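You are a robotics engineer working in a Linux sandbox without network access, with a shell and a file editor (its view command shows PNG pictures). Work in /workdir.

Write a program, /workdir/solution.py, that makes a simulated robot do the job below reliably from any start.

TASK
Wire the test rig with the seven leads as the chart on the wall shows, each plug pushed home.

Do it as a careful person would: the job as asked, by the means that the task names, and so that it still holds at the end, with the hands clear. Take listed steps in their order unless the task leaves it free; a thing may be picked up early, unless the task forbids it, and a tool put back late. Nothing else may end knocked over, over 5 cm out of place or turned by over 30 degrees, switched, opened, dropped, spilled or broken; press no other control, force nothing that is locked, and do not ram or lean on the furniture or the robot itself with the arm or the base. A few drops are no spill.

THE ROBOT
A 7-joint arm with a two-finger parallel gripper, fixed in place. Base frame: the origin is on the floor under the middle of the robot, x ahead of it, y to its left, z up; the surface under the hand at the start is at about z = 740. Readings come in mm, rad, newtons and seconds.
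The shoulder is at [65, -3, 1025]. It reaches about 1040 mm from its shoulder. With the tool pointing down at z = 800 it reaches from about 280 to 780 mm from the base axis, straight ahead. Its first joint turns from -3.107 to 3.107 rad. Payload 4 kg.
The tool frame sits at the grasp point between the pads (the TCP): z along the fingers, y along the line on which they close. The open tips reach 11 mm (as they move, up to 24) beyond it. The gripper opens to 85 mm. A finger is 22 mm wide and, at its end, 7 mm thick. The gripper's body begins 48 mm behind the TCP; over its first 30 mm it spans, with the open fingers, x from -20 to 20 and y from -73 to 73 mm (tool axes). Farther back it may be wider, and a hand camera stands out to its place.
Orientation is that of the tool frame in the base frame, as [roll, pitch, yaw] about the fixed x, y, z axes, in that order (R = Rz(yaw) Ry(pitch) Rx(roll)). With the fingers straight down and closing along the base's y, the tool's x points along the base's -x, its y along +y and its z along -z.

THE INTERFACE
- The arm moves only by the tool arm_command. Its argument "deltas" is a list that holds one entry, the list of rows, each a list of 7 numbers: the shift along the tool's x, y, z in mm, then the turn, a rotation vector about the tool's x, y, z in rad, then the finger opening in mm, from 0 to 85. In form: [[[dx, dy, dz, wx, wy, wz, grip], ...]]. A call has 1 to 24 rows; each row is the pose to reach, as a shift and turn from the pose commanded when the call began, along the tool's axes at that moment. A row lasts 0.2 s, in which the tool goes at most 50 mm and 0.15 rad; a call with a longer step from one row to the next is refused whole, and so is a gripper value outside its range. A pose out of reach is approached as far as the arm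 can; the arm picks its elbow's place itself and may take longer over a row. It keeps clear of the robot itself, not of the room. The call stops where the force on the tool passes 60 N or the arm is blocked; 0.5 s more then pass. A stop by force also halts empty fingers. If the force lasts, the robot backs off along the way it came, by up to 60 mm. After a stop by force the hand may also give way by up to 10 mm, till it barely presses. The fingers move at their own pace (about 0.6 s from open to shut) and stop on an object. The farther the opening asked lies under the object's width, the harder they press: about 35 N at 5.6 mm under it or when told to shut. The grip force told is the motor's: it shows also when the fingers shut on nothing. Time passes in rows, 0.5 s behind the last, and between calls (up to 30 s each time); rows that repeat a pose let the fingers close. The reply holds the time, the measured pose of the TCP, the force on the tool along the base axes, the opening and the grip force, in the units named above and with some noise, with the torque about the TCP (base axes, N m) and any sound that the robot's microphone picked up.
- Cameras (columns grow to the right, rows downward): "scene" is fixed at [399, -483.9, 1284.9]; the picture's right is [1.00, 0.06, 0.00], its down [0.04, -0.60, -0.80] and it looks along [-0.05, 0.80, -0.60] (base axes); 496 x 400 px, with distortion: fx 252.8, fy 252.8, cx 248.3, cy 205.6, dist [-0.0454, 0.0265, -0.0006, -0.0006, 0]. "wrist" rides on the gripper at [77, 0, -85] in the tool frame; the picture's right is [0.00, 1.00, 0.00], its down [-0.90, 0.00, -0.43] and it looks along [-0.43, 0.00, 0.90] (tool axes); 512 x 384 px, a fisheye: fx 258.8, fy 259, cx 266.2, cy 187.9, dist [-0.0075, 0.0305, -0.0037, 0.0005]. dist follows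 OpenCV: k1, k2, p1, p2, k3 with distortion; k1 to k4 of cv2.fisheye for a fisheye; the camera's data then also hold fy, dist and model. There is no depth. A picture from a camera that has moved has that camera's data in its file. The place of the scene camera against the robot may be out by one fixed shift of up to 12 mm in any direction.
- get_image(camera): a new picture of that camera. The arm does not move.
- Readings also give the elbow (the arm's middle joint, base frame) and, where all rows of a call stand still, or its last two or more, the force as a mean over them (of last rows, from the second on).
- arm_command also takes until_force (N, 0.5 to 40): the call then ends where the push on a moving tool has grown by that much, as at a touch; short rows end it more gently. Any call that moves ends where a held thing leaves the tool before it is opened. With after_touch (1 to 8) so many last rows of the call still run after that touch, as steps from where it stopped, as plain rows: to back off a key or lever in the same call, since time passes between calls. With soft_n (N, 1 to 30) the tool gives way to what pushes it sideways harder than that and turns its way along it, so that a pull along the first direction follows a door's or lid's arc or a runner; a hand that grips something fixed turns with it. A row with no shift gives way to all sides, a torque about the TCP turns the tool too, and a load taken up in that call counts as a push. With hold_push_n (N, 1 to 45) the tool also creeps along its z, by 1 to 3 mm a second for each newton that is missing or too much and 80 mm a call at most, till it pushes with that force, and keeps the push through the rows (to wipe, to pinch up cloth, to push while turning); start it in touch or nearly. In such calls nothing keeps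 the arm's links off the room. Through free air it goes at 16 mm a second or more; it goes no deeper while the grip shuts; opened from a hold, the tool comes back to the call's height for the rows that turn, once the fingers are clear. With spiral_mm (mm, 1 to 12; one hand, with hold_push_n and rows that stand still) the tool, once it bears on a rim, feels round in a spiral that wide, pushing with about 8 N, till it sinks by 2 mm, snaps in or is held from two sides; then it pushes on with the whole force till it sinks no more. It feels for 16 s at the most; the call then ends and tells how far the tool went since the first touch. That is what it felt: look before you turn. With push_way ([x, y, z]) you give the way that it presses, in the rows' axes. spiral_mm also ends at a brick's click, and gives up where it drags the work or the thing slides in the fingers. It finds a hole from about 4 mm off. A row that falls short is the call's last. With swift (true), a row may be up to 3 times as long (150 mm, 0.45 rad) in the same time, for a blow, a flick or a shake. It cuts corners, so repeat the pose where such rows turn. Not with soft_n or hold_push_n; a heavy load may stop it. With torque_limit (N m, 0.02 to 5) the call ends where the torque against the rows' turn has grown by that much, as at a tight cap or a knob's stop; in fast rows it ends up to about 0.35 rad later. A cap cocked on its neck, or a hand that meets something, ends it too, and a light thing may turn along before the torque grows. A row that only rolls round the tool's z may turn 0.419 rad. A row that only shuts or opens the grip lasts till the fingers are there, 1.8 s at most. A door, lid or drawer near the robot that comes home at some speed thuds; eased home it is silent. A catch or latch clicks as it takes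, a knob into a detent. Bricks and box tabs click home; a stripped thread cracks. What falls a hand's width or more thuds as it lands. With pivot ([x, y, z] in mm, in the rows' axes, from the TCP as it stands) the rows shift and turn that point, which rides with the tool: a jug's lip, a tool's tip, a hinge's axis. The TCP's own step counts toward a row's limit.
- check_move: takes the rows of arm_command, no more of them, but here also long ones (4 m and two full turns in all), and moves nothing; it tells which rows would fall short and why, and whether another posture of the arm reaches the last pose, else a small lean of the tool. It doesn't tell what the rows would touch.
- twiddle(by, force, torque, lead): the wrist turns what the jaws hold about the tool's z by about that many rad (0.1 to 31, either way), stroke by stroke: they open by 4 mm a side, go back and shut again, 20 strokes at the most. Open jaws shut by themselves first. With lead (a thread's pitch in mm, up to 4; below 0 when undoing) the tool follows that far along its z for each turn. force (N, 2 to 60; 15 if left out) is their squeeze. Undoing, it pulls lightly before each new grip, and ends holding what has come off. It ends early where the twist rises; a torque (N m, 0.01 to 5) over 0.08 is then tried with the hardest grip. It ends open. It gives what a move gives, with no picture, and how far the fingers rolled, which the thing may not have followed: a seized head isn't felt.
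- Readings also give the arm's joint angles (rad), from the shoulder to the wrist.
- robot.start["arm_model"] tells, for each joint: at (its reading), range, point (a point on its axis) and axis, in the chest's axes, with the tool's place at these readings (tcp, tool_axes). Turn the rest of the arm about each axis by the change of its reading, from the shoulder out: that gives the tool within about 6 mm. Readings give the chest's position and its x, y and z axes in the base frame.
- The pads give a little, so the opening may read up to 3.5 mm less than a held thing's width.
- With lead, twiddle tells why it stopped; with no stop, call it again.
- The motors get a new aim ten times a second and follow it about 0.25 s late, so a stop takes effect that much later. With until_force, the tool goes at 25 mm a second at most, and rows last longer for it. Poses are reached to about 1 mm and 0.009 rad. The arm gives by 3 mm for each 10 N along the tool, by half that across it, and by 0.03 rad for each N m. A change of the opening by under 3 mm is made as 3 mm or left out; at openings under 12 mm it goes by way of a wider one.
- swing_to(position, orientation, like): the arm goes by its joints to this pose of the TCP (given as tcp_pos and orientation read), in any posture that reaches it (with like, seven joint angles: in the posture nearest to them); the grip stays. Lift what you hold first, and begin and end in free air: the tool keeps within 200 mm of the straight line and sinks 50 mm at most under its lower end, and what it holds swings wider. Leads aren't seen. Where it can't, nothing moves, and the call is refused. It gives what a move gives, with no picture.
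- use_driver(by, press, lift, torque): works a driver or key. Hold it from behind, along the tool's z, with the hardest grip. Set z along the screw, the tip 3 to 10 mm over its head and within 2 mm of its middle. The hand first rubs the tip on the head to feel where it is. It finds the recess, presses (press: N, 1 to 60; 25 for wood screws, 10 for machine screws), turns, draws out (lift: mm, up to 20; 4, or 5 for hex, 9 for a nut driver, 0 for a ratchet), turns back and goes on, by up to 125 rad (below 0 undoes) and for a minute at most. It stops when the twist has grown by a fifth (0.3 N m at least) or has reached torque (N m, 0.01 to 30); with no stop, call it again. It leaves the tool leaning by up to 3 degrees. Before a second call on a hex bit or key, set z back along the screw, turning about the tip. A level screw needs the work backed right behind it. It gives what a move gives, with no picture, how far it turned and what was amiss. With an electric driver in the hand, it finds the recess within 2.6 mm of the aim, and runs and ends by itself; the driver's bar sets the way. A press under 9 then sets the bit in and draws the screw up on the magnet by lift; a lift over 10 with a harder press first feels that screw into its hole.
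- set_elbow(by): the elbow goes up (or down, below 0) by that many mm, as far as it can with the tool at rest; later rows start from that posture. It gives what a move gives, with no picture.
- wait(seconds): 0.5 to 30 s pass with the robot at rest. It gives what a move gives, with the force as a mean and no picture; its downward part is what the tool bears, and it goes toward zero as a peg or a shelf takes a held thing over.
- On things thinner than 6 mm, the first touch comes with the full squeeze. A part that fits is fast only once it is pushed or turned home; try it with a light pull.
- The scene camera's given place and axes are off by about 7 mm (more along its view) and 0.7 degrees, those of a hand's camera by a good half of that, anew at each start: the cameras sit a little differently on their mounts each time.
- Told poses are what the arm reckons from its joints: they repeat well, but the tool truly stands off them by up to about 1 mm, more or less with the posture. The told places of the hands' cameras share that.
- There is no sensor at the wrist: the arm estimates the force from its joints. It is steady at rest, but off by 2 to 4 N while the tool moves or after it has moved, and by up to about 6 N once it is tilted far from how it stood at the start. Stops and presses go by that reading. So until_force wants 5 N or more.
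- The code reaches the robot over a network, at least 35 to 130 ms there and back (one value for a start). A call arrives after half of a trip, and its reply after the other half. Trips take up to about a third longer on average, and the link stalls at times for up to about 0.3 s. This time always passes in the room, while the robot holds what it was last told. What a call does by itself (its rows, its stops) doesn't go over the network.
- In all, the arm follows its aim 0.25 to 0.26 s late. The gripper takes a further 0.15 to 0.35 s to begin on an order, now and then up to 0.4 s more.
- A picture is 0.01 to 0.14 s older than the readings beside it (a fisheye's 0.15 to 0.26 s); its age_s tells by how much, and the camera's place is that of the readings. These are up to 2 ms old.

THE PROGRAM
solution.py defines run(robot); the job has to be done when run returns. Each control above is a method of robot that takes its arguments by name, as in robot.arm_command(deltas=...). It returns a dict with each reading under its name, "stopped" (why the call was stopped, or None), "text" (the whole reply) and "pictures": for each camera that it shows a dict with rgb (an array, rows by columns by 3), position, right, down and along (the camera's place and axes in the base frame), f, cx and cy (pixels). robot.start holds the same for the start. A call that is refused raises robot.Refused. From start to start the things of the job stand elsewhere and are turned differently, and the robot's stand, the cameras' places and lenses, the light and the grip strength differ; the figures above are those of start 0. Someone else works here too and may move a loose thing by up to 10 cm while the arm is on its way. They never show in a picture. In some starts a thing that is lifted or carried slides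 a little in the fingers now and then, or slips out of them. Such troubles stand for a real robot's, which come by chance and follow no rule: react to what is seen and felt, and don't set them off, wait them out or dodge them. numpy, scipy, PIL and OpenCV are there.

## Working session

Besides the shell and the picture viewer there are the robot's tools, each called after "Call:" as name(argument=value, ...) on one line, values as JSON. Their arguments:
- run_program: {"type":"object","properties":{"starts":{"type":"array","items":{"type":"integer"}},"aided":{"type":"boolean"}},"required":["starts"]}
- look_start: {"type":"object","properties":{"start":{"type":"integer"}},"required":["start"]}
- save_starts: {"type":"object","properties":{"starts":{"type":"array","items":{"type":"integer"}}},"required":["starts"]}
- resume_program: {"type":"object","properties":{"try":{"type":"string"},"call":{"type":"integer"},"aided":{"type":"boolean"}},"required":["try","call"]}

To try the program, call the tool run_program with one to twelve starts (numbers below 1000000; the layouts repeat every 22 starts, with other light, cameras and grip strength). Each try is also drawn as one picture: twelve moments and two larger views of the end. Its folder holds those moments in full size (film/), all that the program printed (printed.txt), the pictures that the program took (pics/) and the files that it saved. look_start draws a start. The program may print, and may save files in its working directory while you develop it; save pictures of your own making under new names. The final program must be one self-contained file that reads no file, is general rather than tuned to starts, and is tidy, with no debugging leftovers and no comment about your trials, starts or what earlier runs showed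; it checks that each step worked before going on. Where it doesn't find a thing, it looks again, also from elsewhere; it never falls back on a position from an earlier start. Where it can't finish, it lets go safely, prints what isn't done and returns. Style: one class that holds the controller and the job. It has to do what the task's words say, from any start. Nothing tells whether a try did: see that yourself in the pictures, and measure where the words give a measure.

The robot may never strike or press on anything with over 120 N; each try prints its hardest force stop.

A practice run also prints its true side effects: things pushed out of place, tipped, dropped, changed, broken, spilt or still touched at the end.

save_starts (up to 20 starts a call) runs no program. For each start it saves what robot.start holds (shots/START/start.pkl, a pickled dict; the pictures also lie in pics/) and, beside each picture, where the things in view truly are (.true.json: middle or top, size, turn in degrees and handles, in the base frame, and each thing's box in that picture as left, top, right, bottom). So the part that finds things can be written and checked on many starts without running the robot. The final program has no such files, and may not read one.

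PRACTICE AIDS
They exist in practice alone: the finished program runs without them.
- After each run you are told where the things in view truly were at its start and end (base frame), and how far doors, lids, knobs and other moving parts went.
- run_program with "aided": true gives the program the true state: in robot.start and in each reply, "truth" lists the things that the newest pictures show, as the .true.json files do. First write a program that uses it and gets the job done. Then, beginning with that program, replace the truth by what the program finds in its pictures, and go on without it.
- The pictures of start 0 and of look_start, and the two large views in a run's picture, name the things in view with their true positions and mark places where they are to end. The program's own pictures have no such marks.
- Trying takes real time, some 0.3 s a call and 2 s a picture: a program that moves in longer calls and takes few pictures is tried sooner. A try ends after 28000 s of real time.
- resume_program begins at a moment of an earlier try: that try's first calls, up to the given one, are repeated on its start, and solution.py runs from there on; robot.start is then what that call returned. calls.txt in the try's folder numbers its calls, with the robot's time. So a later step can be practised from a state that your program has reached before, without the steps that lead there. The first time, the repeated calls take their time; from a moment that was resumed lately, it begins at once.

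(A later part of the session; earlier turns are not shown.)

View /workdir/v/a.png

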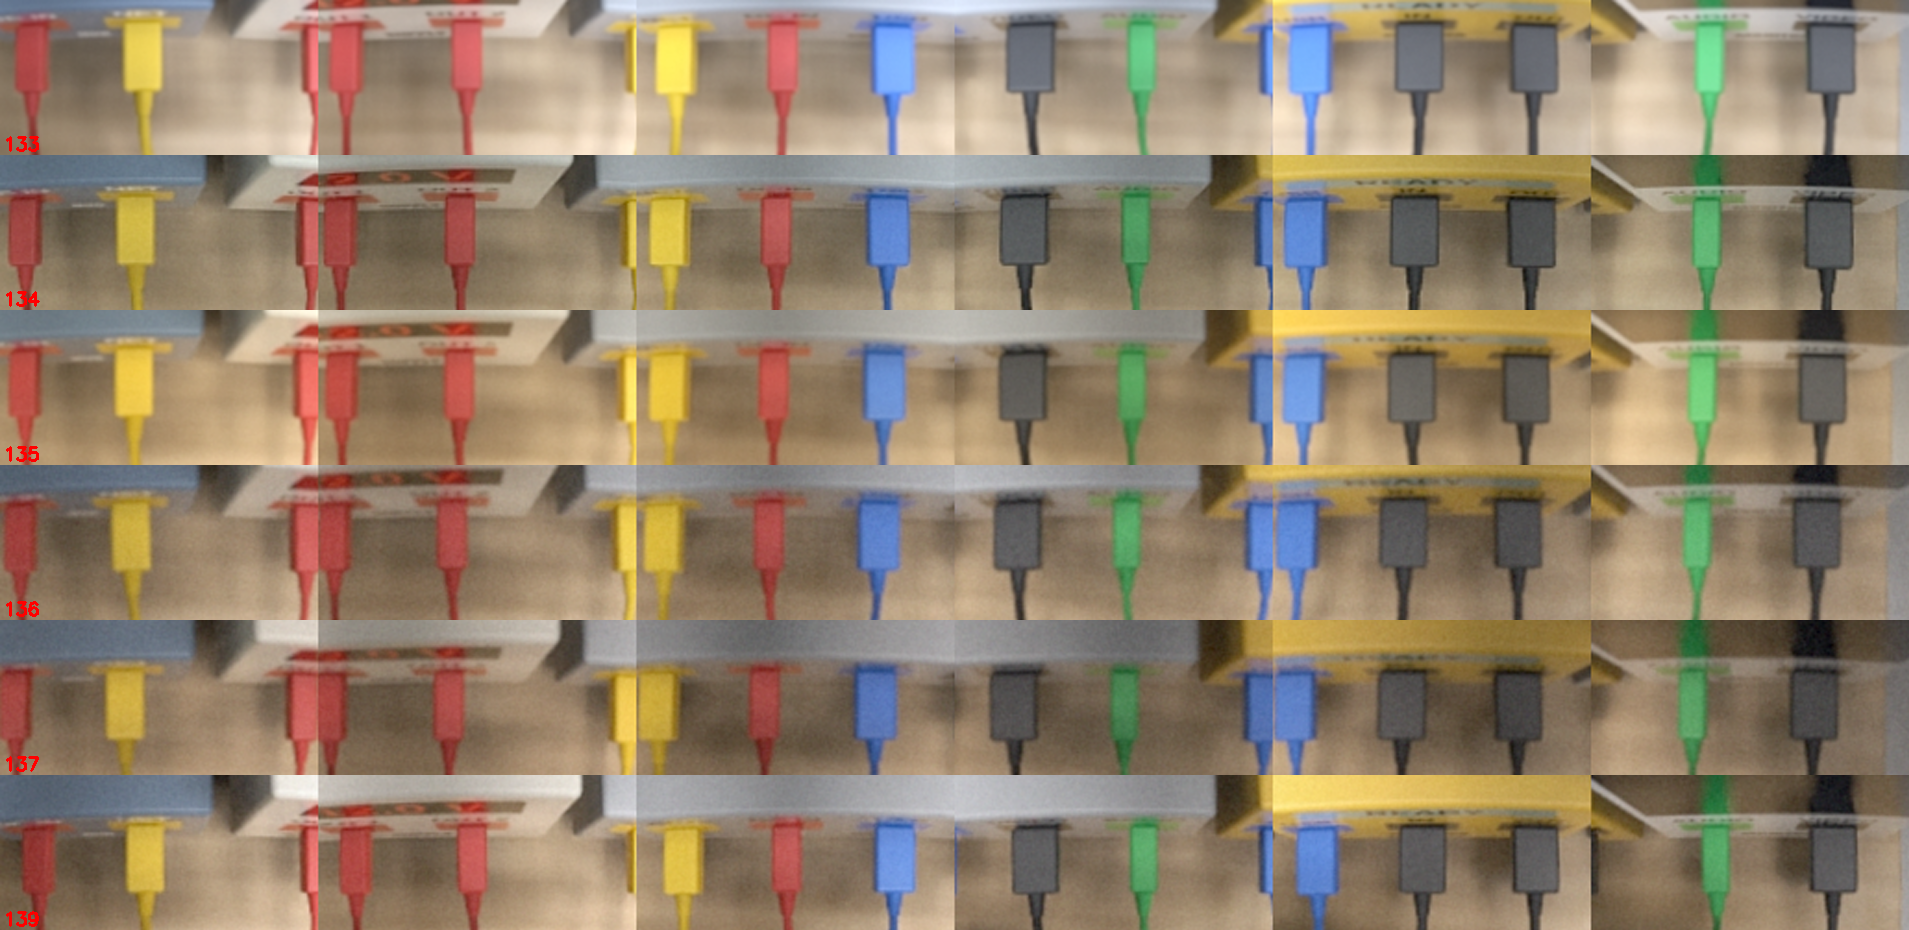

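View /workdir/v/b.png

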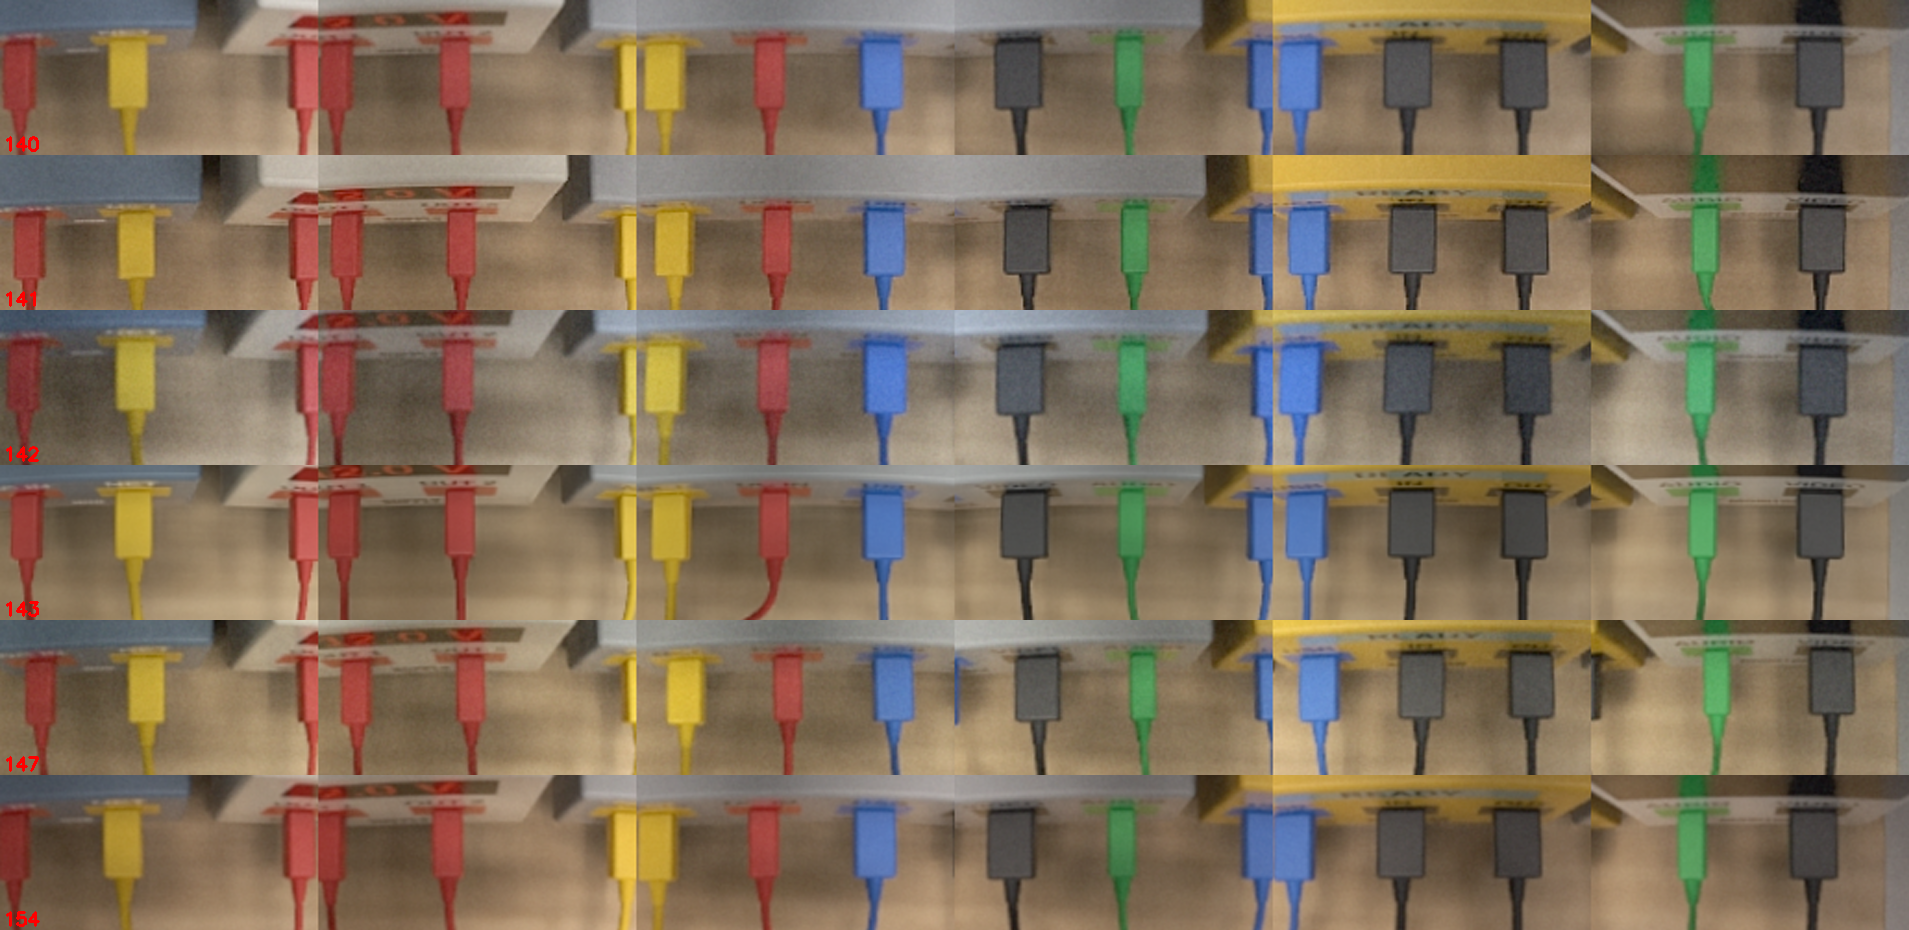

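View /workdir/v/c.png

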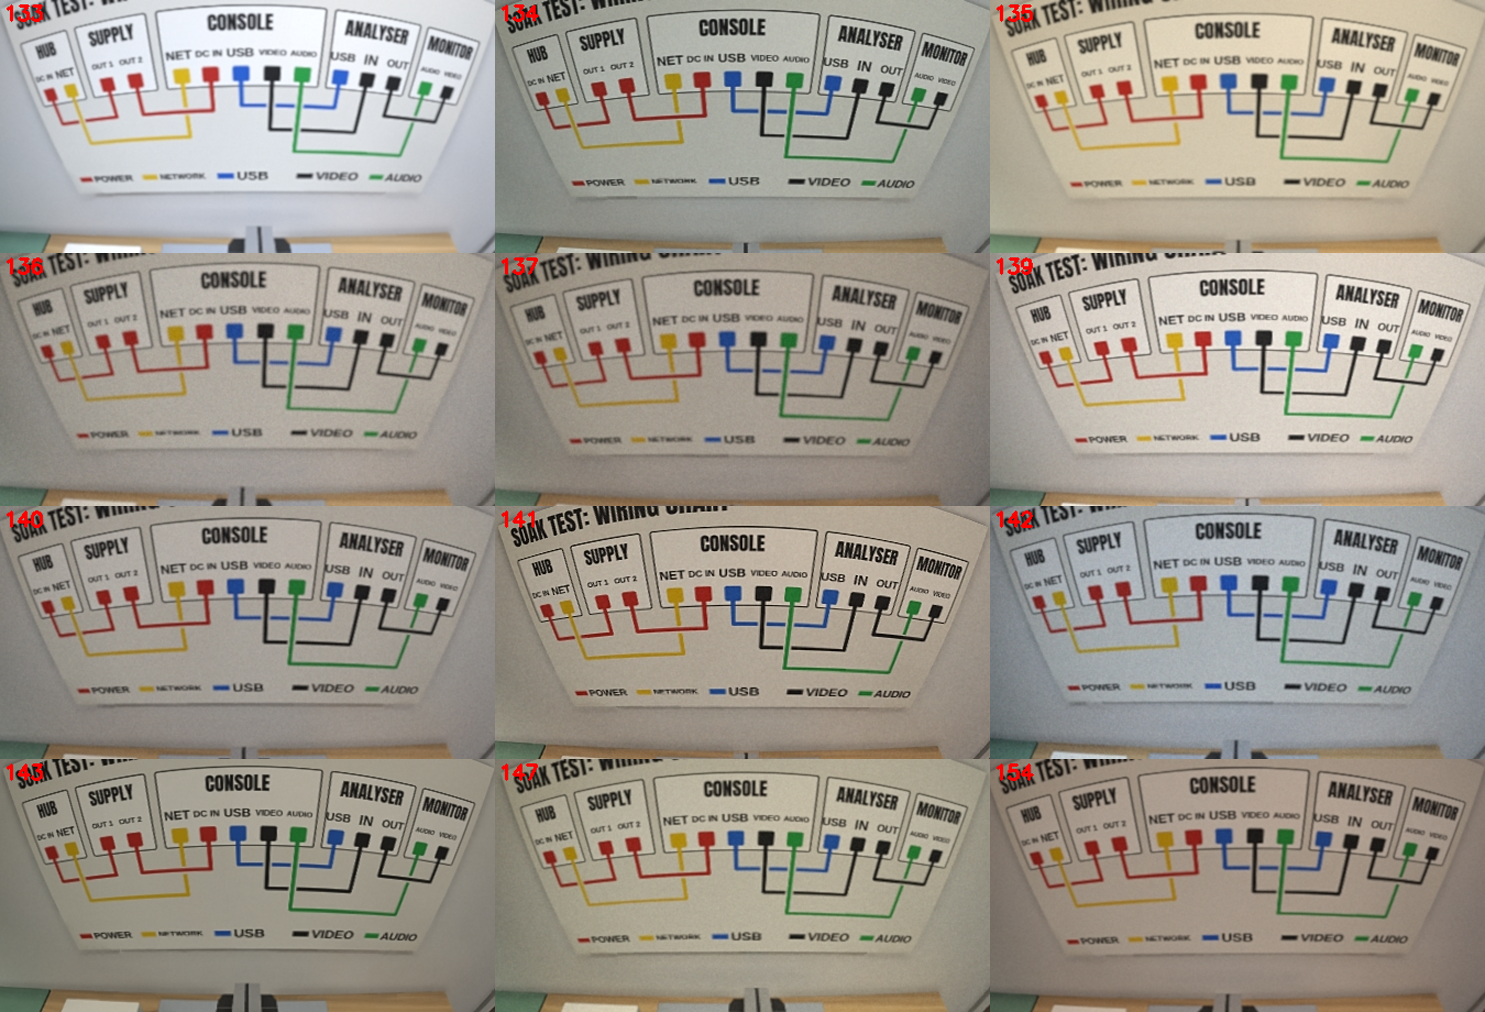

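Call:
run_program(starts=[144,145,146,148,149,150,151,152,153,160], aided=false)

```text
start 144: the program ran to its end; ended at 834 s after 409 calls; force stops 0; side effects: none; picture: runs/026_start144/film.png
truly, at the start (base frame, mm): red power lead middle [56.0, 626.0, 743.0]; red power plug middle [163.0, 669.0, 746.0], turned -80.0 degrees; red power plug middle [172.0, 622.0, 746.0], turned -80.0 degrees; yellow network lead middle [198.0, 557.0, 743.0]; yellow network plug middle [264.0, 653.0, 747.0], turned -46.0 degrees; yellow network plug middle [297.0, 619.0, 747.0], turned -46.0 degrees; red power lead middle [264.0, 410.0, 743.0]; red power plug middle [307.0, 518.0, 746.0], turned -34.0 degrees; red power plug middle [347.0, 491.0, 746.0], turned -34.0 degrees; blue usb lead middle [403.0, 318.0, 743.0]; blue usb plug middle [433.0, 429.0, 746.0], turned -27.0 degrees; blue usb plug middle [476.0, 407.0, 746.0], turned -27.0 degrees; black video lead middle [514.0, 258.0, 743.0]; black video plug middle [571.0, 358.0, 746.0], turned -42.0 degrees; black video plug middle [607.0, 326.0, 746.0], turned -42.0 degrees; green audio lead middle [583.0, 151.0, 748.0]
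truly, at the end (base frame, mm): red power lead middle [192.0, 602.0, 761.0]; red power plug middle [225.0, 722.0, 780.0], turned -45.0 degrees; red power plug middle [314.0, 633.0, 780.0], turned -45.0 degrees; yellow network lead middle [264.0, 543.0, 766.0]; yellow network plug middle [261.0, 689.0, 780.0], turned -45.0 degrees; yellow network plug middle [410.0, 540.0, 780.0], turned -45.0 degrees; red power lead middle [320.0, 474.0, 761.0]; red power plug middle [352.0, 595.0, 780.0], turned -45.0 degrees; red power plug middle [442.0, 505.0, 780.0], turned -45.0 degrees; blue usb lead middle [457.0, 340.0, 764.0]; blue usb plug middle [475.0, 471.0, 780.0], turned -45.0 degrees; blue usb plug middle [589.0, 358.0, 780.0], turned -46.0 degrees; black video lead middle [499.0, 301.0, 762.0]; black video plug middle [510.0, 437.0, 780.0], turned -45.0 degrees; black video plug middle [623.0, 324.0, 780.0], turned -45.0 degrees; green audio lead middle [552.0, 275.0, 768.0]
All seven leads are plugged in.

start 145: the program ran to its end; ended at 859 s after 411 calls; force stops 0; side effects: none; picture: runs/026_start145/film.png
truly, at the start (base frame, mm): red power lead middle [313.0, 193.0, 743.0]; red power plug middle [423.0, 230.0, 746.0], turned -83.0 degrees; red power plug middle [429.0, 182.0, 746.0], turned -83.0 degrees; yellow network lead middle [347.0, 104.0, 743.0]; yellow network plug middle [458.0, 140.0, 747.0], turned -84.0 degrees; yellow network plug middle [463.0, 92.0, 747.0], turned -84.0 degrees; red power lead middle [382.0, -21.0, 744.0]; red power plug middle [479.0, 44.0, 747.0], turned -68.0 degrees; red power plug middle [496.0, -2.0, 746.0], turned -67.0 degrees; blue usb lead middle [358.0, -17.0, 744.0];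 blue usb plug middle [460.0, -75.0, 747.0], turned -132.0 degrees; blue usb plug middle [428.0, -106.0, 746.0], turned -129.0 degrees; black video lead middle [392.0, -195.0, 743.0]; black video plug middle [505.0, -218.0, 746.0], turned -113.0 degrees; black video plug middle [486.0, -262.0, 746.0], turned -113.0 degrees; green audio lead middle [422.0, -386.0, 742.0]
truly, at the end (base frame, mm): red power lead middle [461.0, 190.0, 760.0]; red power plug middle [570.0, 252.0, 780.0], turned -90.0 degrees; red power plug middle [570.0, 125.0, 780.0], turned -90.0 degrees; yellow network lead middle [471.0, 97.0, 764.0]; yellow network plug middle [571.0, 203.0, 780.0], turned -89.0 degrees; yellow network plug middle [571.0, -7.0, 780.0], turned -90.0 degrees; red power lead middle [488.0, -43.0, 763.0]; red power plug middle [569.0, 72.0, 780.0], turned -88.0 degrees; red power plug middle [570.0, -55.0, 780.0], turned -90.0 degrees; blue usb lead middle [485.0, -140.0, 761.0]; blue usb plug middle [569.0, -103.0, 780.0], turned -91.0 degrees; blue usb plug middle [569.0, -262.0, 780.0], turned -91.0 degrees; black video lead middle [464.0, -231.0, 762.0]; black video plug middle [569.0, -152.0, 780.0], turned -89.0 degrees; black video plug middle [570.0, -311.0, 780.0], turned -90.0 degrees; green audio lead middle [474.0, -314.0, 764.0]
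All seven leads are plugged in.

start 146: the program ran to its end; ended at 1007 s after 498 calls; force stops 0; side effects: none; picture: runs/026_start146/film.png
truly, at the start (base frame, mm): red power lead middle [81.0, 446.0, 743.0]; red power plug middle [140.0, 546.0, 746.0], turned -43.0 degrees; red power plug middle [176.0, 513.0, 746.0], turned -43.0 degrees; yellow network lead middle [282.0, 401.0, 743.0]; yellow network plug middle [319.0, 491.0, 747.0], turned -9.0 degrees; yellow network plug middle [367.0, 484.0, 747.0], turned -9.0 degrees; red power lead middle [225.0, 304.0, 743.0]; red power plug middle [309.0, 383.0, 746.0], turned -59.0 degrees; red power plug middle [334.0, 342.0, 746.0], turned -59.0 degrees; blue usb lead middle [348.0, 248.0, 743.0]; blue usb plug middle [415.0, 342.0, 746.0], turned -47.0 degrees; blue usb plug middle [447.0, 307.0, 746.0], turned -47.0 degrees; black video lead middle [436.0, 253.0, 743.0]; black video plug middle [513.0, 343.0, 746.0], turned -62.0 degrees; black video plug middle [536.0, 301.0, 746.0], turned -62.0 degrees; green audio lead middle [497.0, 178.0, 742.0]
truly, at the end (base frame, mm): red power lead middle [192.0, 531.0, 760.0]; red power plug middle [225.0, 652.0, 780.0], turned -45.0 degrees; red power plug middle [314.0, 562.0, 780.0], turned -45.0 degrees; yellow network lead middle [259.0, 482.0, 764.0]; yellow network plug middle [261.0, 618.0, 780.0], turned -45.0 degrees; yellow network plug middle [410.0, 469.0, 780.0], turned -45.0 degrees; red power lead middle [319.0, 404.0, 762.0]; red power plug middle [352.0, 524.0, 780.0], turned -45.0 degrees; red power plug middle [442.0, 435.0, 780.0], turned -45.0 degrees; blue usb lead middle [470.0, 260.0, 763.0];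 blue usb plug middle [476.0, 400.0, 780.0], turned -44.0 degrees; blue usb plug middle [589.0, 287.0, 779.0], turned -45.0 degrees; black video lead middle [491.0, 239.0, 761.0]; black video plug middle [510.0, 366.0, 780.0], turned -45.0 degrees; black video plug middle [623.0, 253.0, 780.0], turned -45.0 degrees; green audio lead middle [558.0, 182.0, 765.0]
All seven leads are plugged in.

start 148: the program ran to its end; ended at 819 s after 408 calls; force stops 0; side effects: none; picture: runs/026_start148/film.png
truly, at the start (base frame, mm): red power lead middle [151.0, 549.0, 743.0]; red power plug middle [230.0, 634.0, 746.0], turned -55.0 degrees; red power plug middle [258.0, 595.0, 746.0], turned -55.0 degrees; yellow network lead middle [206.0, 502.0, 743.0]; yellow network plug middle [304.0, 568.0, 747.0], turned -68.0 degrees; yellow network plug middle [320.0, 522.0, 747.0], turned -69.0 degrees; red power lead middle [329.0, 389.0, 743.0]; red power plug middle [408.0, 474.0, 746.0], turned -55.0 degrees; red power plug middle [435.0, 434.0, 746.0], turned -55.0 degrees; blue usb lead middle [470.0, 299.0, 743.0]; blue usb plug middle [578.0, 340.0, 746.0], turned -81.0 degrees; blue usb plug middle [585.0, 293.0, 746.0], turned -81.0 degrees; black video lead middle [490.0, 142.0, 743.0]; black video plug middle [488.0, 258.0, 746.0], turned -11.0 degrees; black video plug middle [535.0, 248.0, 746.0], turned -11.0 degrees; green audio lead middle [601.0, 138.0, 748.0]
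truly, at the end (base frame, mm): red power lead middle [229.0, 565.0, 761.0]; red power plug middle [260.0, 687.0, 780.0], turned -45.0 degrees; red power plug middle [350.0, 597.0, 780.0], turned -45.0 degrees; yellow network lead middle [300.0, 508.0, 762.0]; yellow network plug middle [296.0, 654.0, 780.0], turned -45.0 degrees; yellow network plug middle [445.0, 504.0, 780.0], turned -45.0 degrees; red power lead middle [355.0, 438.0, 759.0]; red power plug middle [387.0, 560.0, 779.0], turned -45.0 degrees; red power plug middle [477.0, 470.0, 780.0], turned -45.0 degrees; blue usb lead middle [505.0, 297.0, 763.0]; blue usb plug middle [511.0, 436.0, 780.0], turned -45.0 degrees; blue usb plug middle [624.0, 323.0, 780.0], turned -45.0 degrees; black video lead middle [521.0, 277.0, 762.0]; black video plug middle [545.0, 401.0, 780.0], turned -45.0 degrees; black video plug middle [658.0, 289.0, 780.0], turned -46.0 degrees; green audio lead middle [591.0, 227.0, 759.0]
All seven leads are plugged in.

start 149: the program ran to its end; ended at 1783 s after 788 calls; force stops 0; side effects: none; picture: runs/026_start149/film.png
truly, at the start (base frame, mm): red power lead middle [349.0, 224.0, 743.0]; red power plug middle [439.0, 297.0, 747.0], turned -63.0 degrees; red power plug middle [464.0, 250.0, 747.0], turned -67.0 degrees; yellow network lead middle [399.0, 241.0, 745.0]; yellow network plug middle [506.0, 195.0, 747.0], turned -126.0 degrees; yellow network plug middle [479.0, 155.0, 747.0], turned -125.0 degrees; red power lead middle [305.0, -35.0, 743.0]; red power plug middle [419.0, -12.0, 746.0], turned -90.0 degrees; red power plug middle [418.0, -60.0, 746.0], turned -90.0 degrees; blue usb lead middle [395.0, 28.0, 743.0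]; blue usb plug middle [510.0, 35.0, 746.0], turned -99.0 degrees; blue usb plug middle [503.0, -12.0, 746.0], turned -99.0 degrees; black video lead middle [353.0, -153.0, 743.0]; black video plug middle [466.0, -133.0, 746.0], turned -92.0 degrees; black video plug middle [465.0, -181.0, 746.0], turned -92.0 degrees; green audio lead middle [428.0, -296.0, 742.0]
truly, at the end (base frame, mm): red power lead middle [491.0, 264.0, 779.0]; red power plug middle [569.0, 176.0, 780.0], turned -92.0 degrees; red power plug middle [570.0, 302.0, 780.0], turned -90.0 degrees; yellow network lead middle [488.0, 180.0, 780.0]; yellow network plug middle [571.0, 253.0, 780.0], turned -90.0 degrees; yellow network plug middle [571.0, 42.0, 781.0], turned -90.0 degrees; red power lead middle [461.0, 59.0, 761.0]; red power plug middle [570.0, 122.0, 780.0], turned -90.0 degrees; red power plug middle [570.0, -5.0, 780.0], turned -90.0 degrees; blue usb lead middle [464.0, -133.0, 763.0]; blue usb plug middle [569.0, -53.0, 780.0], turned -90.0 degrees; blue usb plug middle [570.0, -213.0, 780.0], turned -90.0 degrees; black video lead middle [464.0, -182.0, 762.0]; black video plug middle [569.0, -102.0, 780.0], turned -89.0 degrees; black video plug middle [570.0, -261.0, 780.0], turned -90.0 degrees; green audio lead middle [475.0, -264.0, 760.0]
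All seven leads are plugged in.

start 150: the program ran to its end; ended at 944 s after 485 calls; force stops 0; side effects: none; picture: runs/026_start150/film.png
truly, at the start (base frame, mm): red power lead middle [226.0, 429.0, 743.0]; red power plug middle [285.0, 529.0, 746.0], turned -43.0 degrees; red power plug middle [320.0, 496.0, 746.0], turned -43.0 degrees; yellow network lead middle [252.0, 324.0, 743.0]; yellow network plug middle [306.0, 427.0, 747.0], turned -39.0 degrees; yellow network plug middle [344.0, 397.0, 747.0], turned -39.0 degrees; red power lead middle [338.0, 304.0, 743.0]; red power plug middle [421.0, 385.0, 746.0], turned -58.0 degrees; red power plug middle [447.0, 344.0, 746.0], turned -58.0 degrees; blue usb lead middle [420.0, 197.0, 743.0]; blue usb plug middle [471.0, 300.0, 746.0], turned -39.0 degrees; blue usb plug middle [509.0, 270.0, 746.0], turned -39.0 degrees; black video lead middle [513.0, 137.0, 743.0]; black video plug middle [598.0, 216.0, 746.0], turned -59.0 degrees; black video plug middle [623.0, 175.0, 746.0], turned -59.0 degrees; green audio lead middle [540.0, 10.0, 742.0]
truly, at the end (base frame, mm): red power lead middle [263.0, 460.0, 761.0]; red power plug middle [295.0, 581.0, 780.0], turned -45.0 degrees; red power plug middle [385.0, 491.0, 780.0], turned -45.0 degrees; yellow network lead middle [335.0, 401.0, 765.0]; yellow network plug middle [331.0, 547.0, 780.0], turned -44.0 degrees; yellow network plug middle [480.0, 399.0, 780.0], turned -45.0 degrees; red power lead middle [391.0, 332.0, 760.0]; red power plug middle [423.0, 454.0, 780.0], turned -45.0 degrees; red power plug middle [512.0, 364.0, 780.0], turned -45.0 degrees; blue usb lead middle [528.0, 198.0, 762.0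]; blue usb plug middle [546.0, 330.0, 780.0], turned -44.0 degrees; blue usb plug middle [659.0, 217.0, 780.0], turned -45.0 degrees; black video lead middle [562.0, 165.0, 761.0]; black video plug middle [581.0, 295.0, 780.0], turned -45.0 degrees; black video plug middle [693.0, 183.0, 780.0], turned -45.0 degrees; green audio lead middle [626.0, 113.0, 767.0]
All seven leads are plugged in.

start 151: the program ran to its end; ended at 725 s after 356 calls; force stops 0; side effects: none; picture: runs/026_start151/film.png
truly, at the start (base frame, mm): red power lead middle [150.0, 603.0, 743.0]; red power plug middle [247.0, 667.0, 746.0], turned -69.0 degrees; red power plug middle [265.0, 622.0, 746.0], turned -69.0 degrees; yellow network lead middle [190.0, 438.0, 743.0]; yellow network plug middle [282.0, 511.0, 747.0], turned -63.0 degrees; yellow network plug middle [303.0, 468.0, 747.0], turned -63.0 degrees; red power lead middle [333.0, 369.0, 744.0]; red power plug middle [378.0, 477.0, 746.0], turned -32.0 degrees; red power plug middle [408.0, 452.0, 746.0], turned -32.0 degrees; blue usb lead middle [360.0, 315.0, 744.0]; blue usb plug middle [437.0, 395.0, 746.0], turned -57.0 degrees; blue usb plug middle [465.0, 370.0, 746.0], turned -53.0 degrees; black video lead middle [429.0, 221.0, 743.0]; black video plug middle [518.0, 295.0, 746.0], turned -62.0 degrees; black video plug middle [540.0, 252.0, 746.0], turned -62.0 degrees; green audio lead middle [583.0, 170.0, 742.0]
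truly, at the end (base frame, mm): red power lead middle [228.0, 566.0, 760.0]; red power plug middle [260.0, 687.0, 780.0], turned -45.0 degrees; red power plug middle [350.0, 597.0, 780.0], turned -45.0 degrees; yellow network lead middle [299.0, 508.0, 764.0]; yellow network plug middle [296.0, 654.0, 780.0], turned -45.0 degrees; yellow network plug middle [445.0, 505.0, 780.0], turned -45.0 degrees; red power lead middle [387.0, 422.0, 762.0]; red power plug middle [387.0, 560.0, 780.0], turned -45.0 degrees; red power plug middle [477.0, 470.0, 780.0], turned -45.0 degrees; blue usb lead middle [482.0, 319.0, 765.0]; blue usb plug middle [511.0, 436.0, 780.0], turned -45.0 degrees; blue usb plug middle [624.0, 323.0, 780.0], turned -46.0 degrees; black video lead middle [527.0, 271.0, 761.0]; black video plug middle [545.0, 401.0, 780.0], turned -45.0 degrees; black video plug middle [658.0, 289.0, 780.0], turned -45.0 degrees; green audio lead middle [592.0, 218.0, 766.0]
All seven leads are plugged in.

start 152: the program ran to its end; ended at 783 s after 383 calls; force stops 0; side effects: none; picture: runs/026_start152/film.png
truly, at the start (base frame, mm): red power lead middle [448.0, 126.0, 743.0]; red power plug middle [544.0, 192.0, 746.0], turned -70.0 degrees; red power plug middle [560.0, 147.0, 746.0], turned -68.0 degrees; yellow network lead middle [434.0, 84.0, 745.0]; yellow network plug middle [548.0, 67.0, 747.0], turned -108.0 degrees; yellow network plug middle [538.0, 36.0, 747.0], turned -103.0 degrees; red power lead middle [501.0, 24.0, 744.0]; red power plug middle [609.0, 33.0, 746.0], turned -88.0 degrees; red power plug middle [610.0, -15.0, 746.0], turned -89.0 degrees; blue usb lead middle [443.0, -47.0, 743.0];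 blue usb plug middle [557.0, -58.0, 746.0], turned -108.0 degrees; blue usb plug middle [543.0, -104.0, 746.0], turned -108.0 degrees; black video lead middle [430.0, -340.0, 743.0]; black video plug middle [525.0, -275.0, 746.0], turned -66.0 degrees; black video plug middle [544.0, -319.0, 746.0], turned -67.0 degrees; green audio lead middle [430.0, -419.0, 742.0]
truly, at the end (base frame, mm): red power lead middle [511.0, 136.0, 761.0]; red power plug middle [620.0, 202.0, 780.0], turned -90.0 degrees; red power plug middle [620.0, 75.0, 780.0], turned -90.0 degrees; yellow network lead middle [522.0, 39.0, 761.0]; yellow network plug middle [621.0, 153.0, 780.0], turned -89.0 degrees; yellow network plug middle [621.0, -58.0, 780.0], turned -90.0 degrees; red power lead middle [525.0, -2.0, 764.0]; red power plug middle [620.0, 22.0, 780.0], turned -90.0 degrees; red power plug middle [620.0, -105.0, 780.0], turned -90.0 degrees; blue usb lead middle [514.0, -233.0, 763.0]; blue usb plug middle [620.0, -153.0, 780.0], turned -90.0 degrees; blue usb plug middle [620.0, -313.0, 780.0], turned -90.0 degrees; black video lead middle [514.0, -282.0, 761.0]; black video plug middle [620.0, -202.0, 780.0], turned -90.0 degrees; black video plug middle [620.0, -361.0, 780.0], turned -90.0 degrees; green audio lead middle [524.0, -363.0, 765.0]
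All seven leads are plugged in.

start 153: the program ran to its end; ended at 590 s after 544 calls; force stops 0; side effects: none; picture: runs/026_start153/film.png
truly, at the start (base frame, mm): red power lead middle [-37.0, 569.0, 743.0]; red power plug middle [58.0, 636.0, 746.0], turned -67.0 degrees; red power plug middle [77.0, 592.0, 746.0], turned -67.0 degrees; yellow network lead middle [81.0, 511.0, 743.0]; yellow network plug middle [186.0, 563.0, 747.0], turned -75.0 degrees; yellow network plug middle [198.0, 517.0, 747.0], turned -75.0 degrees; red power lead middle [202.0, 415.0, 743.0]; red power plug middle [281.0, 499.0, 746.0], turned -55.0 degrees; red power plug middle [309.0, 460.0, 746.0], turned -55.0 degrees; blue usb lead middle [313.0, 343.0, 743.0]; blue usb plug middle [360.0, 448.0, 746.0], turned -36.0 degrees; blue usb plug middle [399.0, 420.0, 746.0], turned -36.0 degrees; black video lead middle [423.0, 253.0, 744.0]; black video plug middle [432.0, 368.0, 746.0], turned -16.0 degrees; black video plug middle [478.0, 354.0, 746.0], turned -16.0 degrees; green audio lead middle [402.0, 136.0, 742.0]
truly, at the end (base frame, mm): red power lead middle [-37.0, 569.0, 743.0]; red power plug middle [58.0, 636.0, 746.0], turned -67.0 degrees; red power plug middle [77.0, 592.0, 746.0], turned -67.0 degrees; yellow network lead middle [230.0, 461.0, 754.0]; yellow network plug middle [205.0, 583.0, 747.0], turned -9.0 degrees; yellow network plug middle [339.0, 540.0, 780.0], turned -45.0 degrees; red power lead middle [251.0, 472.0, 761.0]; red power plug middle [281.0, 595.0, 780.0], turned -45.0 degrees; red power plug middle [371.0, 505.0, 780.0], turned -45.0 degrees; blue usb lead middle [387.0, 340.0, 761.0]; blue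 usb plug middle [405.0, 471.0, 780.0], turned -45.0 degrees; blue usb plug middle [518.0, 358.0, 780.0], turned -45.0 degrees; black video lead middle [423.0, 253.0, 744.0]; black video plug middle [432.0, 368.0, 746.0], turned -16.0 degrees; black video plug middle [478.0, 354.0, 746.0], turned -16.0 degrees; green audio lead middle [402.0, 136.0, 742.0]
Setback: the way up was barred
Setback: a pose was out of reach
Setback: a pose was out of reach
Setback: a pose was out of reach
Setback: a pose was out of reach
Setback: a pose was out of reach
Setback: a pose was out of reach
Setback: a pose was out of reach
Setback: a pose was out of reach
Setback: a pose was out of reach
Setback: a pose was out of reach
Setback: a pose was out of reach
Setback: a pose was out of reach
Setback: a pose was out of reach
Setback: a pose was out of reach
Setback: a pose was out of reach
Setback: a pose was out of reach
Setback: a pose was out of reach
Setback: a pose was out of reach
Setback: a pose was out of reach
Setback: a pose was out of reach
Setback: a pose was out of reach
Setback: a pose was out of reach
Setback: a pose was out of reach
Setback: a pose was out of reach
Setback: a pose was out of reach
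Setback: a pose was out of reach
Setback: a pose was out of reach
Setback: a pose was out of reach
Setback: a pose was out of reach
Setback: a pose was out of reach
Setback: a pose was out of reach
Setback: a pose was out of reach
Setback: a pose was out of reach
Setback: a pose was out of reach
Setback: a pose was out of reach
Setback: a pose was out of reach
Setback: a pose was out of reach
Setback: a pose was out of reach
Setback: a pose was out of reach
Setback: a pose was out of reach
Setback: a pose was out of reach
Setback: a pose was out of reach
Setback: a pose was out of reach
Setback: a pose was out of reach
Setback: a pose was out of reach
Setback: a pose was out of reach
Setback: a pose was out of reach
Setback: a pose was out of reach
Setback: a pose was out of reach
Setback: a pose was out of reach
Setback: a pose was out of reach
Setback: a pose was out of reach
Setback: a pose was out of reach
Setback: a pose was out of reach
Setback: a pose was out of reach
Setback: a pose was out of reach
Setback: a pose was out of reach
Setback: a pose was out of reach
Setback: a pose was out of reach
Setback: a pose was out of reach
Setback: a pose was out of reach
Setback: a pose was out of reach
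Setback: a pose was out of reach
Setback: a pose was out of reach
Not plugged in: hub DC IN, hub NET, supply OUT 1, console VIDEO, console AUDIO, analyser IN, analyser OUT, monitor AUDIO, monitor VIDEO

start 160: the program ran to its end; ended at 745 s after 364 calls; force stops 0; side effects: none; picture: runs/026_start160/film.png
truly, at the start (base frame, mm): red power lead middle [184.0, 428.0, 743.0]; red power plug middle [230.0, 534.0, 746.0], turned -36.0 degrees; red power plug middle [269.0, 506.0, 746.0], turned -36.0 degrees; yellow network lead middle [285.0, 328.0, 744.0]; yellow network plug middle [296.0, 445.0, 747.0], turned -15.0 degrees; yellow network plug middle [341.0, 431.0, 747.0], turned -17.0 degrees; red power lead middle [331.0, 279.0, 743.0]; red power plug middle [399.0, 373.0, 746.0], turned -41.0 degrees; red power plug middle [428.0, 339.0, 746.0], turned -48.0 degrees; blue usb lead middle [398.0, 222.0, 743.0]; blue usb plug middle [491.0, 289.0, 746.0], turned -67.0 degrees; blue usb plug middle [511.0, 245.0, 746.0], turned -67.0 degrees; black video lead middle [498.0, 128.0, 743.0]; black video plug middle [572.0, 217.0, 746.0], turned -52.0 degrees; black video plug middle [602.0, 179.0, 746.0], turned -52.0 degrees; green audio lead middle [547.0, -41.0, 742.0]
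truly, at the end (base frame, mm): red power lead middle [263.0, 460.0, 761.0]; red power plug middle [295.0, 581.0, 780.0], turned -45.0 degrees; red power plug middle [385.0, 491.0, 780.0], turned -45.0 degrees; yellow network lead middle [335.0, 401.0, 766.0]; yellow network plug middle [331.0, 547.0, 780.0], turned -44.0 degrees; yellow network plug middle [480.0, 399.0, 780.0], turned -46.0 degrees; red power lead middle [391.0, 332.0, 761.0]; red power plug middle [423.0, 454.0, 780.0], turned -45.0 degrees; red power plug middle [512.0, 364.0, 780.0], turned -45.0 degrees; blue usb lead middle [528.0, 198.0, 762.0]; blue usb plug middle [546.0, 330.0, 780.0], turned -45.0 degrees; blue usb plug middle [659.0, 217.0, 780.0], turned -45.0 degrees; black video lead middle [562.0, 164.0, 762.0]; black video plug middle [581.0, 295.0, 780.0], turned -45.0 degrees; black video plug middle [693.0, 183.0, 780.0], turned -45.0 degrees; green audio lead middle [627.0, 112.0, 767.0]
All seven leads are plugged in.
```

```bash
cd /workdir; sed -n '140,185p' runs/026_start153/calls.txt | cut -c1-160 | paste - - - ; ls runs/026_start153/pics | grep png | tr '\n' ' '; ls runs/026_start153/film
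```

```text
140 285.6 s arm_command	141 286.7 s arm_command	142 287.8 s arm_command
143 289.0 s arm_command	144 290.1 s arm_command	145 291.1 s arm_command
146 292.8 s arm_command	147 296.4 s arm_command	148 296.4 s get_image
149 298.0 s arm_command	150 298.8 s arm_command	151 300.8 s arm_command
152 301.5 s arm_command	153 301.6 s get_image	154 302.3 s arm_command
155 303.1 s arm_command	156 303.8 s arm_command	157 305.6 s arm_command
158 306.3 s arm_command	159 306.4 s get_image	160 307.1 s arm_command
161 307.9 s arm_command	162 308.6 s arm_command	163 310.4 s arm_command
164 311.1 s arm_command	165 311.2 s get_image	166 311.9 s arm_command
167 312.7 s arm_command	168 313.4 s arm_command	169 315.0 s arm_command
170 315.7 s arm_command	171 315.8 s get_image	172 316.5 s arm_command
173 317.3 s arm_command	174 318.0 s arm_command	175 319.4 s arm_command
176 320.1 s arm_command	177 320.2 s get_image	178 320.9 s arm_command
179 321.7 s arm_command	180 322.4 s arm_command	181 324.2 s arm_command
182 324.9 s arm_command	183 325.0 s get_image	184 325.7 s arm_command
185 326.5 s arm_command		
000_scene.png 000_wrist.png 003_wrist.png 005_wrist.png 008_wrist.png 010_wrist.png 013_wrist.png 015_wrist.png 018_wrist.png 020_wrist.png 023_wrist.png 025_wrist.png 028_wrist.png 030_wrist.png 033_wrist.png 038_wrist.png 041_wrist.png 046_wrist.png 048_wrist.png 051_wrist.png 053_wrist.png 073_wrist.png 077_wrist.png 079_wrist.png 101_wrist.png 105_wrist.png 107_wrist.png 110_wrist.png 112_wrist.png 129_wrist.png 132_wrist.png 135_wrist.png 137_wrist.png 153_wrist.png 157_wrist.png 159_wrist.png 161_wrist.png 163_wrist.png 180_wrist.png 186_wrist.png 192_wrist.png 198_wrist.png 205_wrist.png 211_wrist.png 217_wrist.png 223_wrist.png 230_wrist.png 236_wrist.png 242_wrist.png 248_wrist.png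 255_wrist.png 261_wrist.png 267_wrist.png 273_wrist.png 280_wrist.png 286_wrist.png 292_wrist.png 298_wrist.png 304_wrist.png 311_wrist.png 317_wrist.png 323_wrist.png 329_wrist.png 336_wrist.png 342_wrist.png 348_wrist.png 354_wrist.png 360_wrist.png 367_wrist.png 373_wrist.png 379_wrist.png 385_wrist.png 391_wrist.png 397_wrist.png 404_wrist.png 410_wrist.png 416_wrist.png 422_wrist.png 428_wrist.png 435_wrist.png 441_wrist.png 447_wrist.png 453_wrist.png 459_wrist.png 465_wrist.png 472_wrist.png 478_wrist.png 484_wrist.png 490_wrist.png 496_wrist.png 502_wrist.png 509_wrist.png 515_wrist.png 521_wrist.png 527_wrist.png 533_wrist.png 539_wrist.png 545_wrist.png 552_wrist.png 558_wrist.png 564_wrist.png 570_wrist.png 576_wrist.png 582_wrist.png 587_wrist.png 00_0s.png
01_27s.png
02_58s.png
03_93s.png
04_119s.png
05_149s.png
06_190s.png
07_241s.png
08_298s.png
09_388s.png
10_478s.png
11_590s.png
```

View /workdir/runs/026_start153/film.png

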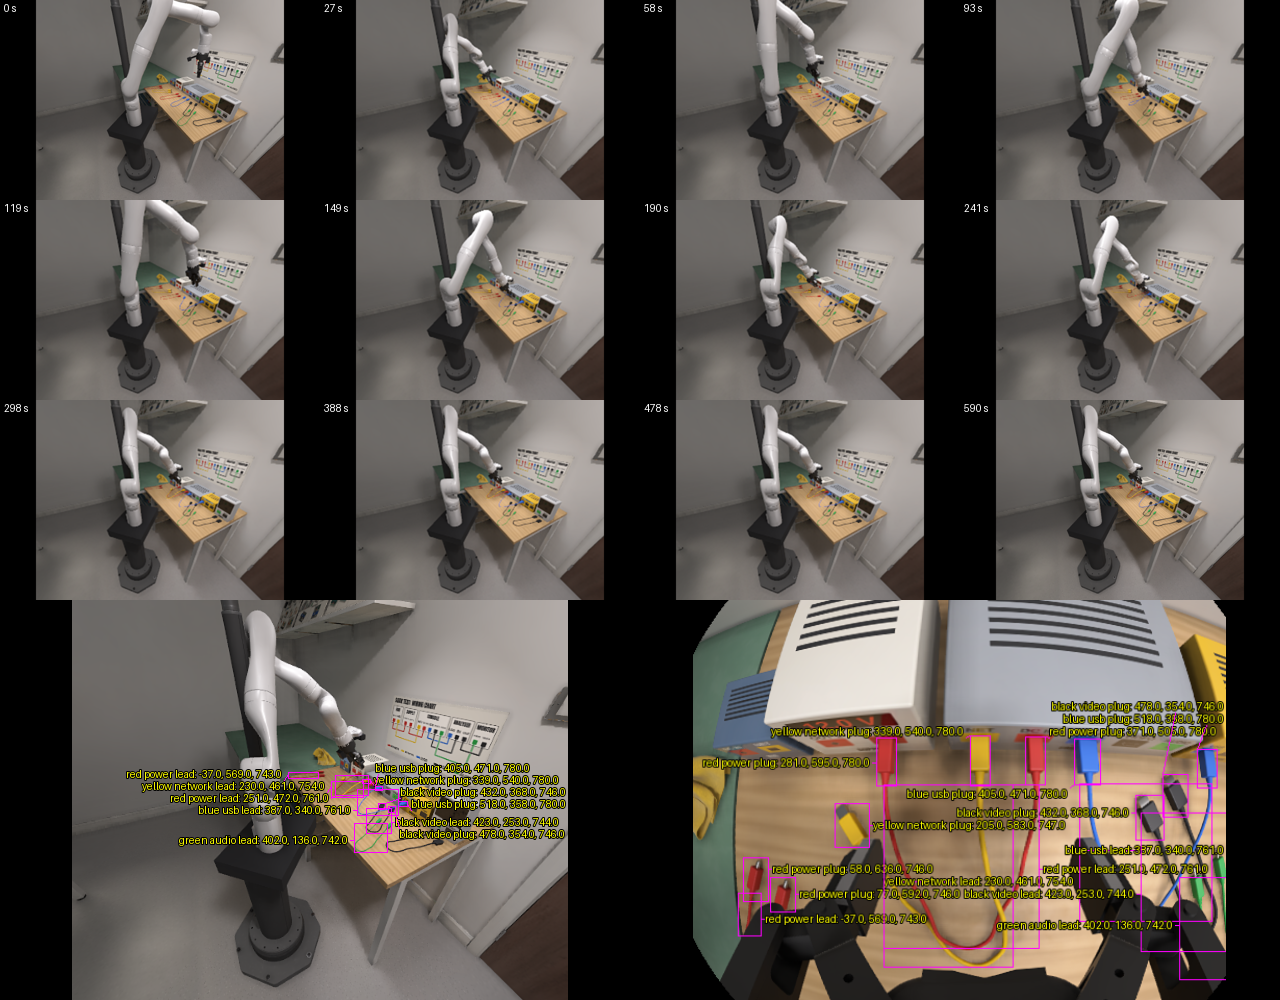

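```bash
cd /workdir && cat > solution.py <<'E'
import numpy as np
from scipy.spatial.transform import Rotation
def run(robot):
    s=robot.start
    print(s['text'][:900])
    R=Rotation.from_euler('xyz',s['orientation']).as_matrix()
    for name,d in dict(up=[0,0,1],down=[0,0,-1],back=[-.7,-.7,0],fwd=[.7,.7,0],left=[-.7,.7,0],right=[.7,-.7,0]).items():
        r=robot.check_move(deltas=[[[*(np.array(d)*k@R).tolist(),0,0,0,30] for k in (30,60)]])
        print(name,r['text'][:330])
E
cp solution.py probe.py
```

```text
(no output)
```

Call:
resume_program(try="026_start153", call=149)

```text
start 153: the program ran to its end; ended at 298 s after 6 calls; force stops 0; side effects: none; picture: runs/027_start153/film.png
truly, at the start (base frame, mm): red power lead middle [-37.0, 569.0, 743.0]; red power plug middle [58.0, 636.0, 746.0], turned -67.0 degrees; red power plug middle [77.0, 592.0, 746.0], turned -67.0 degrees; yellow network lead middle [81.0, 511.0, 743.0]; yellow network plug middle [186.0, 563.0, 747.0], turned -75.0 degrees; yellow network plug middle [198.0, 517.0, 747.0], turned -75.0 degrees; red power lead middle [202.0, 415.0, 743.0]; red power plug middle [281.0, 499.0, 746.0], turned -55.0 degrees; red power plug middle [309.0, 460.0, 746.0], turned -55.0 degrees; blue usb lead middle [313.0, 343.0, 743.0]; blue usb plug middle [360.0, 448.0, 746.0], turned -36.0 degrees; blue usb plug middle [399.0, 420.0, 746.0], turned -36.0 degrees; black video lead middle [423.0, 253.0, 744.0]; black video plug middle [432.0, 368.0, 746.0], turned -16.0 degrees; black video plug middle [478.0, 354.0, 746.0], turned -16.0 degrees; green audio lead middle [402.0, 136.0, 742.0]
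truly, at the end (base frame, mm): red power lead middle [-37.0, 569.0, 743.0]; red power plug middle [58.0, 636.0, 746.0], turned -67.0 degrees; red power plug middle [77.0, 592.0, 746.0], turned -67.0 degrees; yellow network lead middle [230.0, 461.0, 754.0]; yellow network plug middle [205.0, 583.0, 747.0], turned -9.0 degrees; yellow network plug middle [339.0, 540.0, 780.0], turned -45.0 degrees; red power lead middle [251.0, 472.0, 761.0]; red power plug middle [281.0, 595.0, 780.0], turned -45.0 degrees; red power plug middle [371.0, 505.0, 780.0], turned -45.0 degrees; blue usb lead middle [387.0, 340.0, 761.0]; blue usb plug middle [405.0, 471.0, 780.0], turned -45.0 degrees; blue usb plug middle [518.0, 358.0, 780.0], turned -45.0 degrees; black video lead middle [423.0, 253.0, 744.0]; black video plug middle [432.0, 368.0, 746.0], turned -16.0 degrees; black video plug middle [478.0, 354.0, 746.0], turned -16.0 degrees; green audio lead middle [402.0, 136.0, 742.0]
time: 298.0
tcp_pos: [284.6, 487.0, 885.0]
orientation: [3.138, -0.569, 0.785]
contact_force: [-2.8, 0.5, 2.0]
torque: [-0.01, -0.12, -0.32]
width: 25.6
finger_force: 0.0
joint angles: [1.969, 0.661, 1.0, 2.037, 1.983, -0.332, -2.541]
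elbow: [-33.9, 245.1, 1353.7]
out of reach, approached as far as the arm can: row 1 (row 1: the arm would meet the robot's body; short by 22.0 mm and 0.035 rad)
joints allow a turn about the tool's z of: [0.0, -0.349]
chest position: [-0.1, 0.0, 1024.9]
chest axes: [[1.0, 0.0, 0.0], [0.0, 1.0, 0.0], [0.0, 0.0, 1.0]]
up would fall short: row 1, 2 (row 1: the arm would meet the robot's body; short by 29.0 mm and 0.0 rad; another posture of the arm reaches the last pose)
down every row is in reach
back would fall short: row 1, 2 (row 1: the arm would meet the robot's body; short by 27.0 mm and 0.0 rad; another posture of the arm reaches the last pose)
fwd every row is in reach
left would fall short: row 1, 2 (row 1: the arm would meet the robot's body; short by 10.0 mm and 0.0 rad; another posture of the arm reaches the last pose)
right every row is in reach
```

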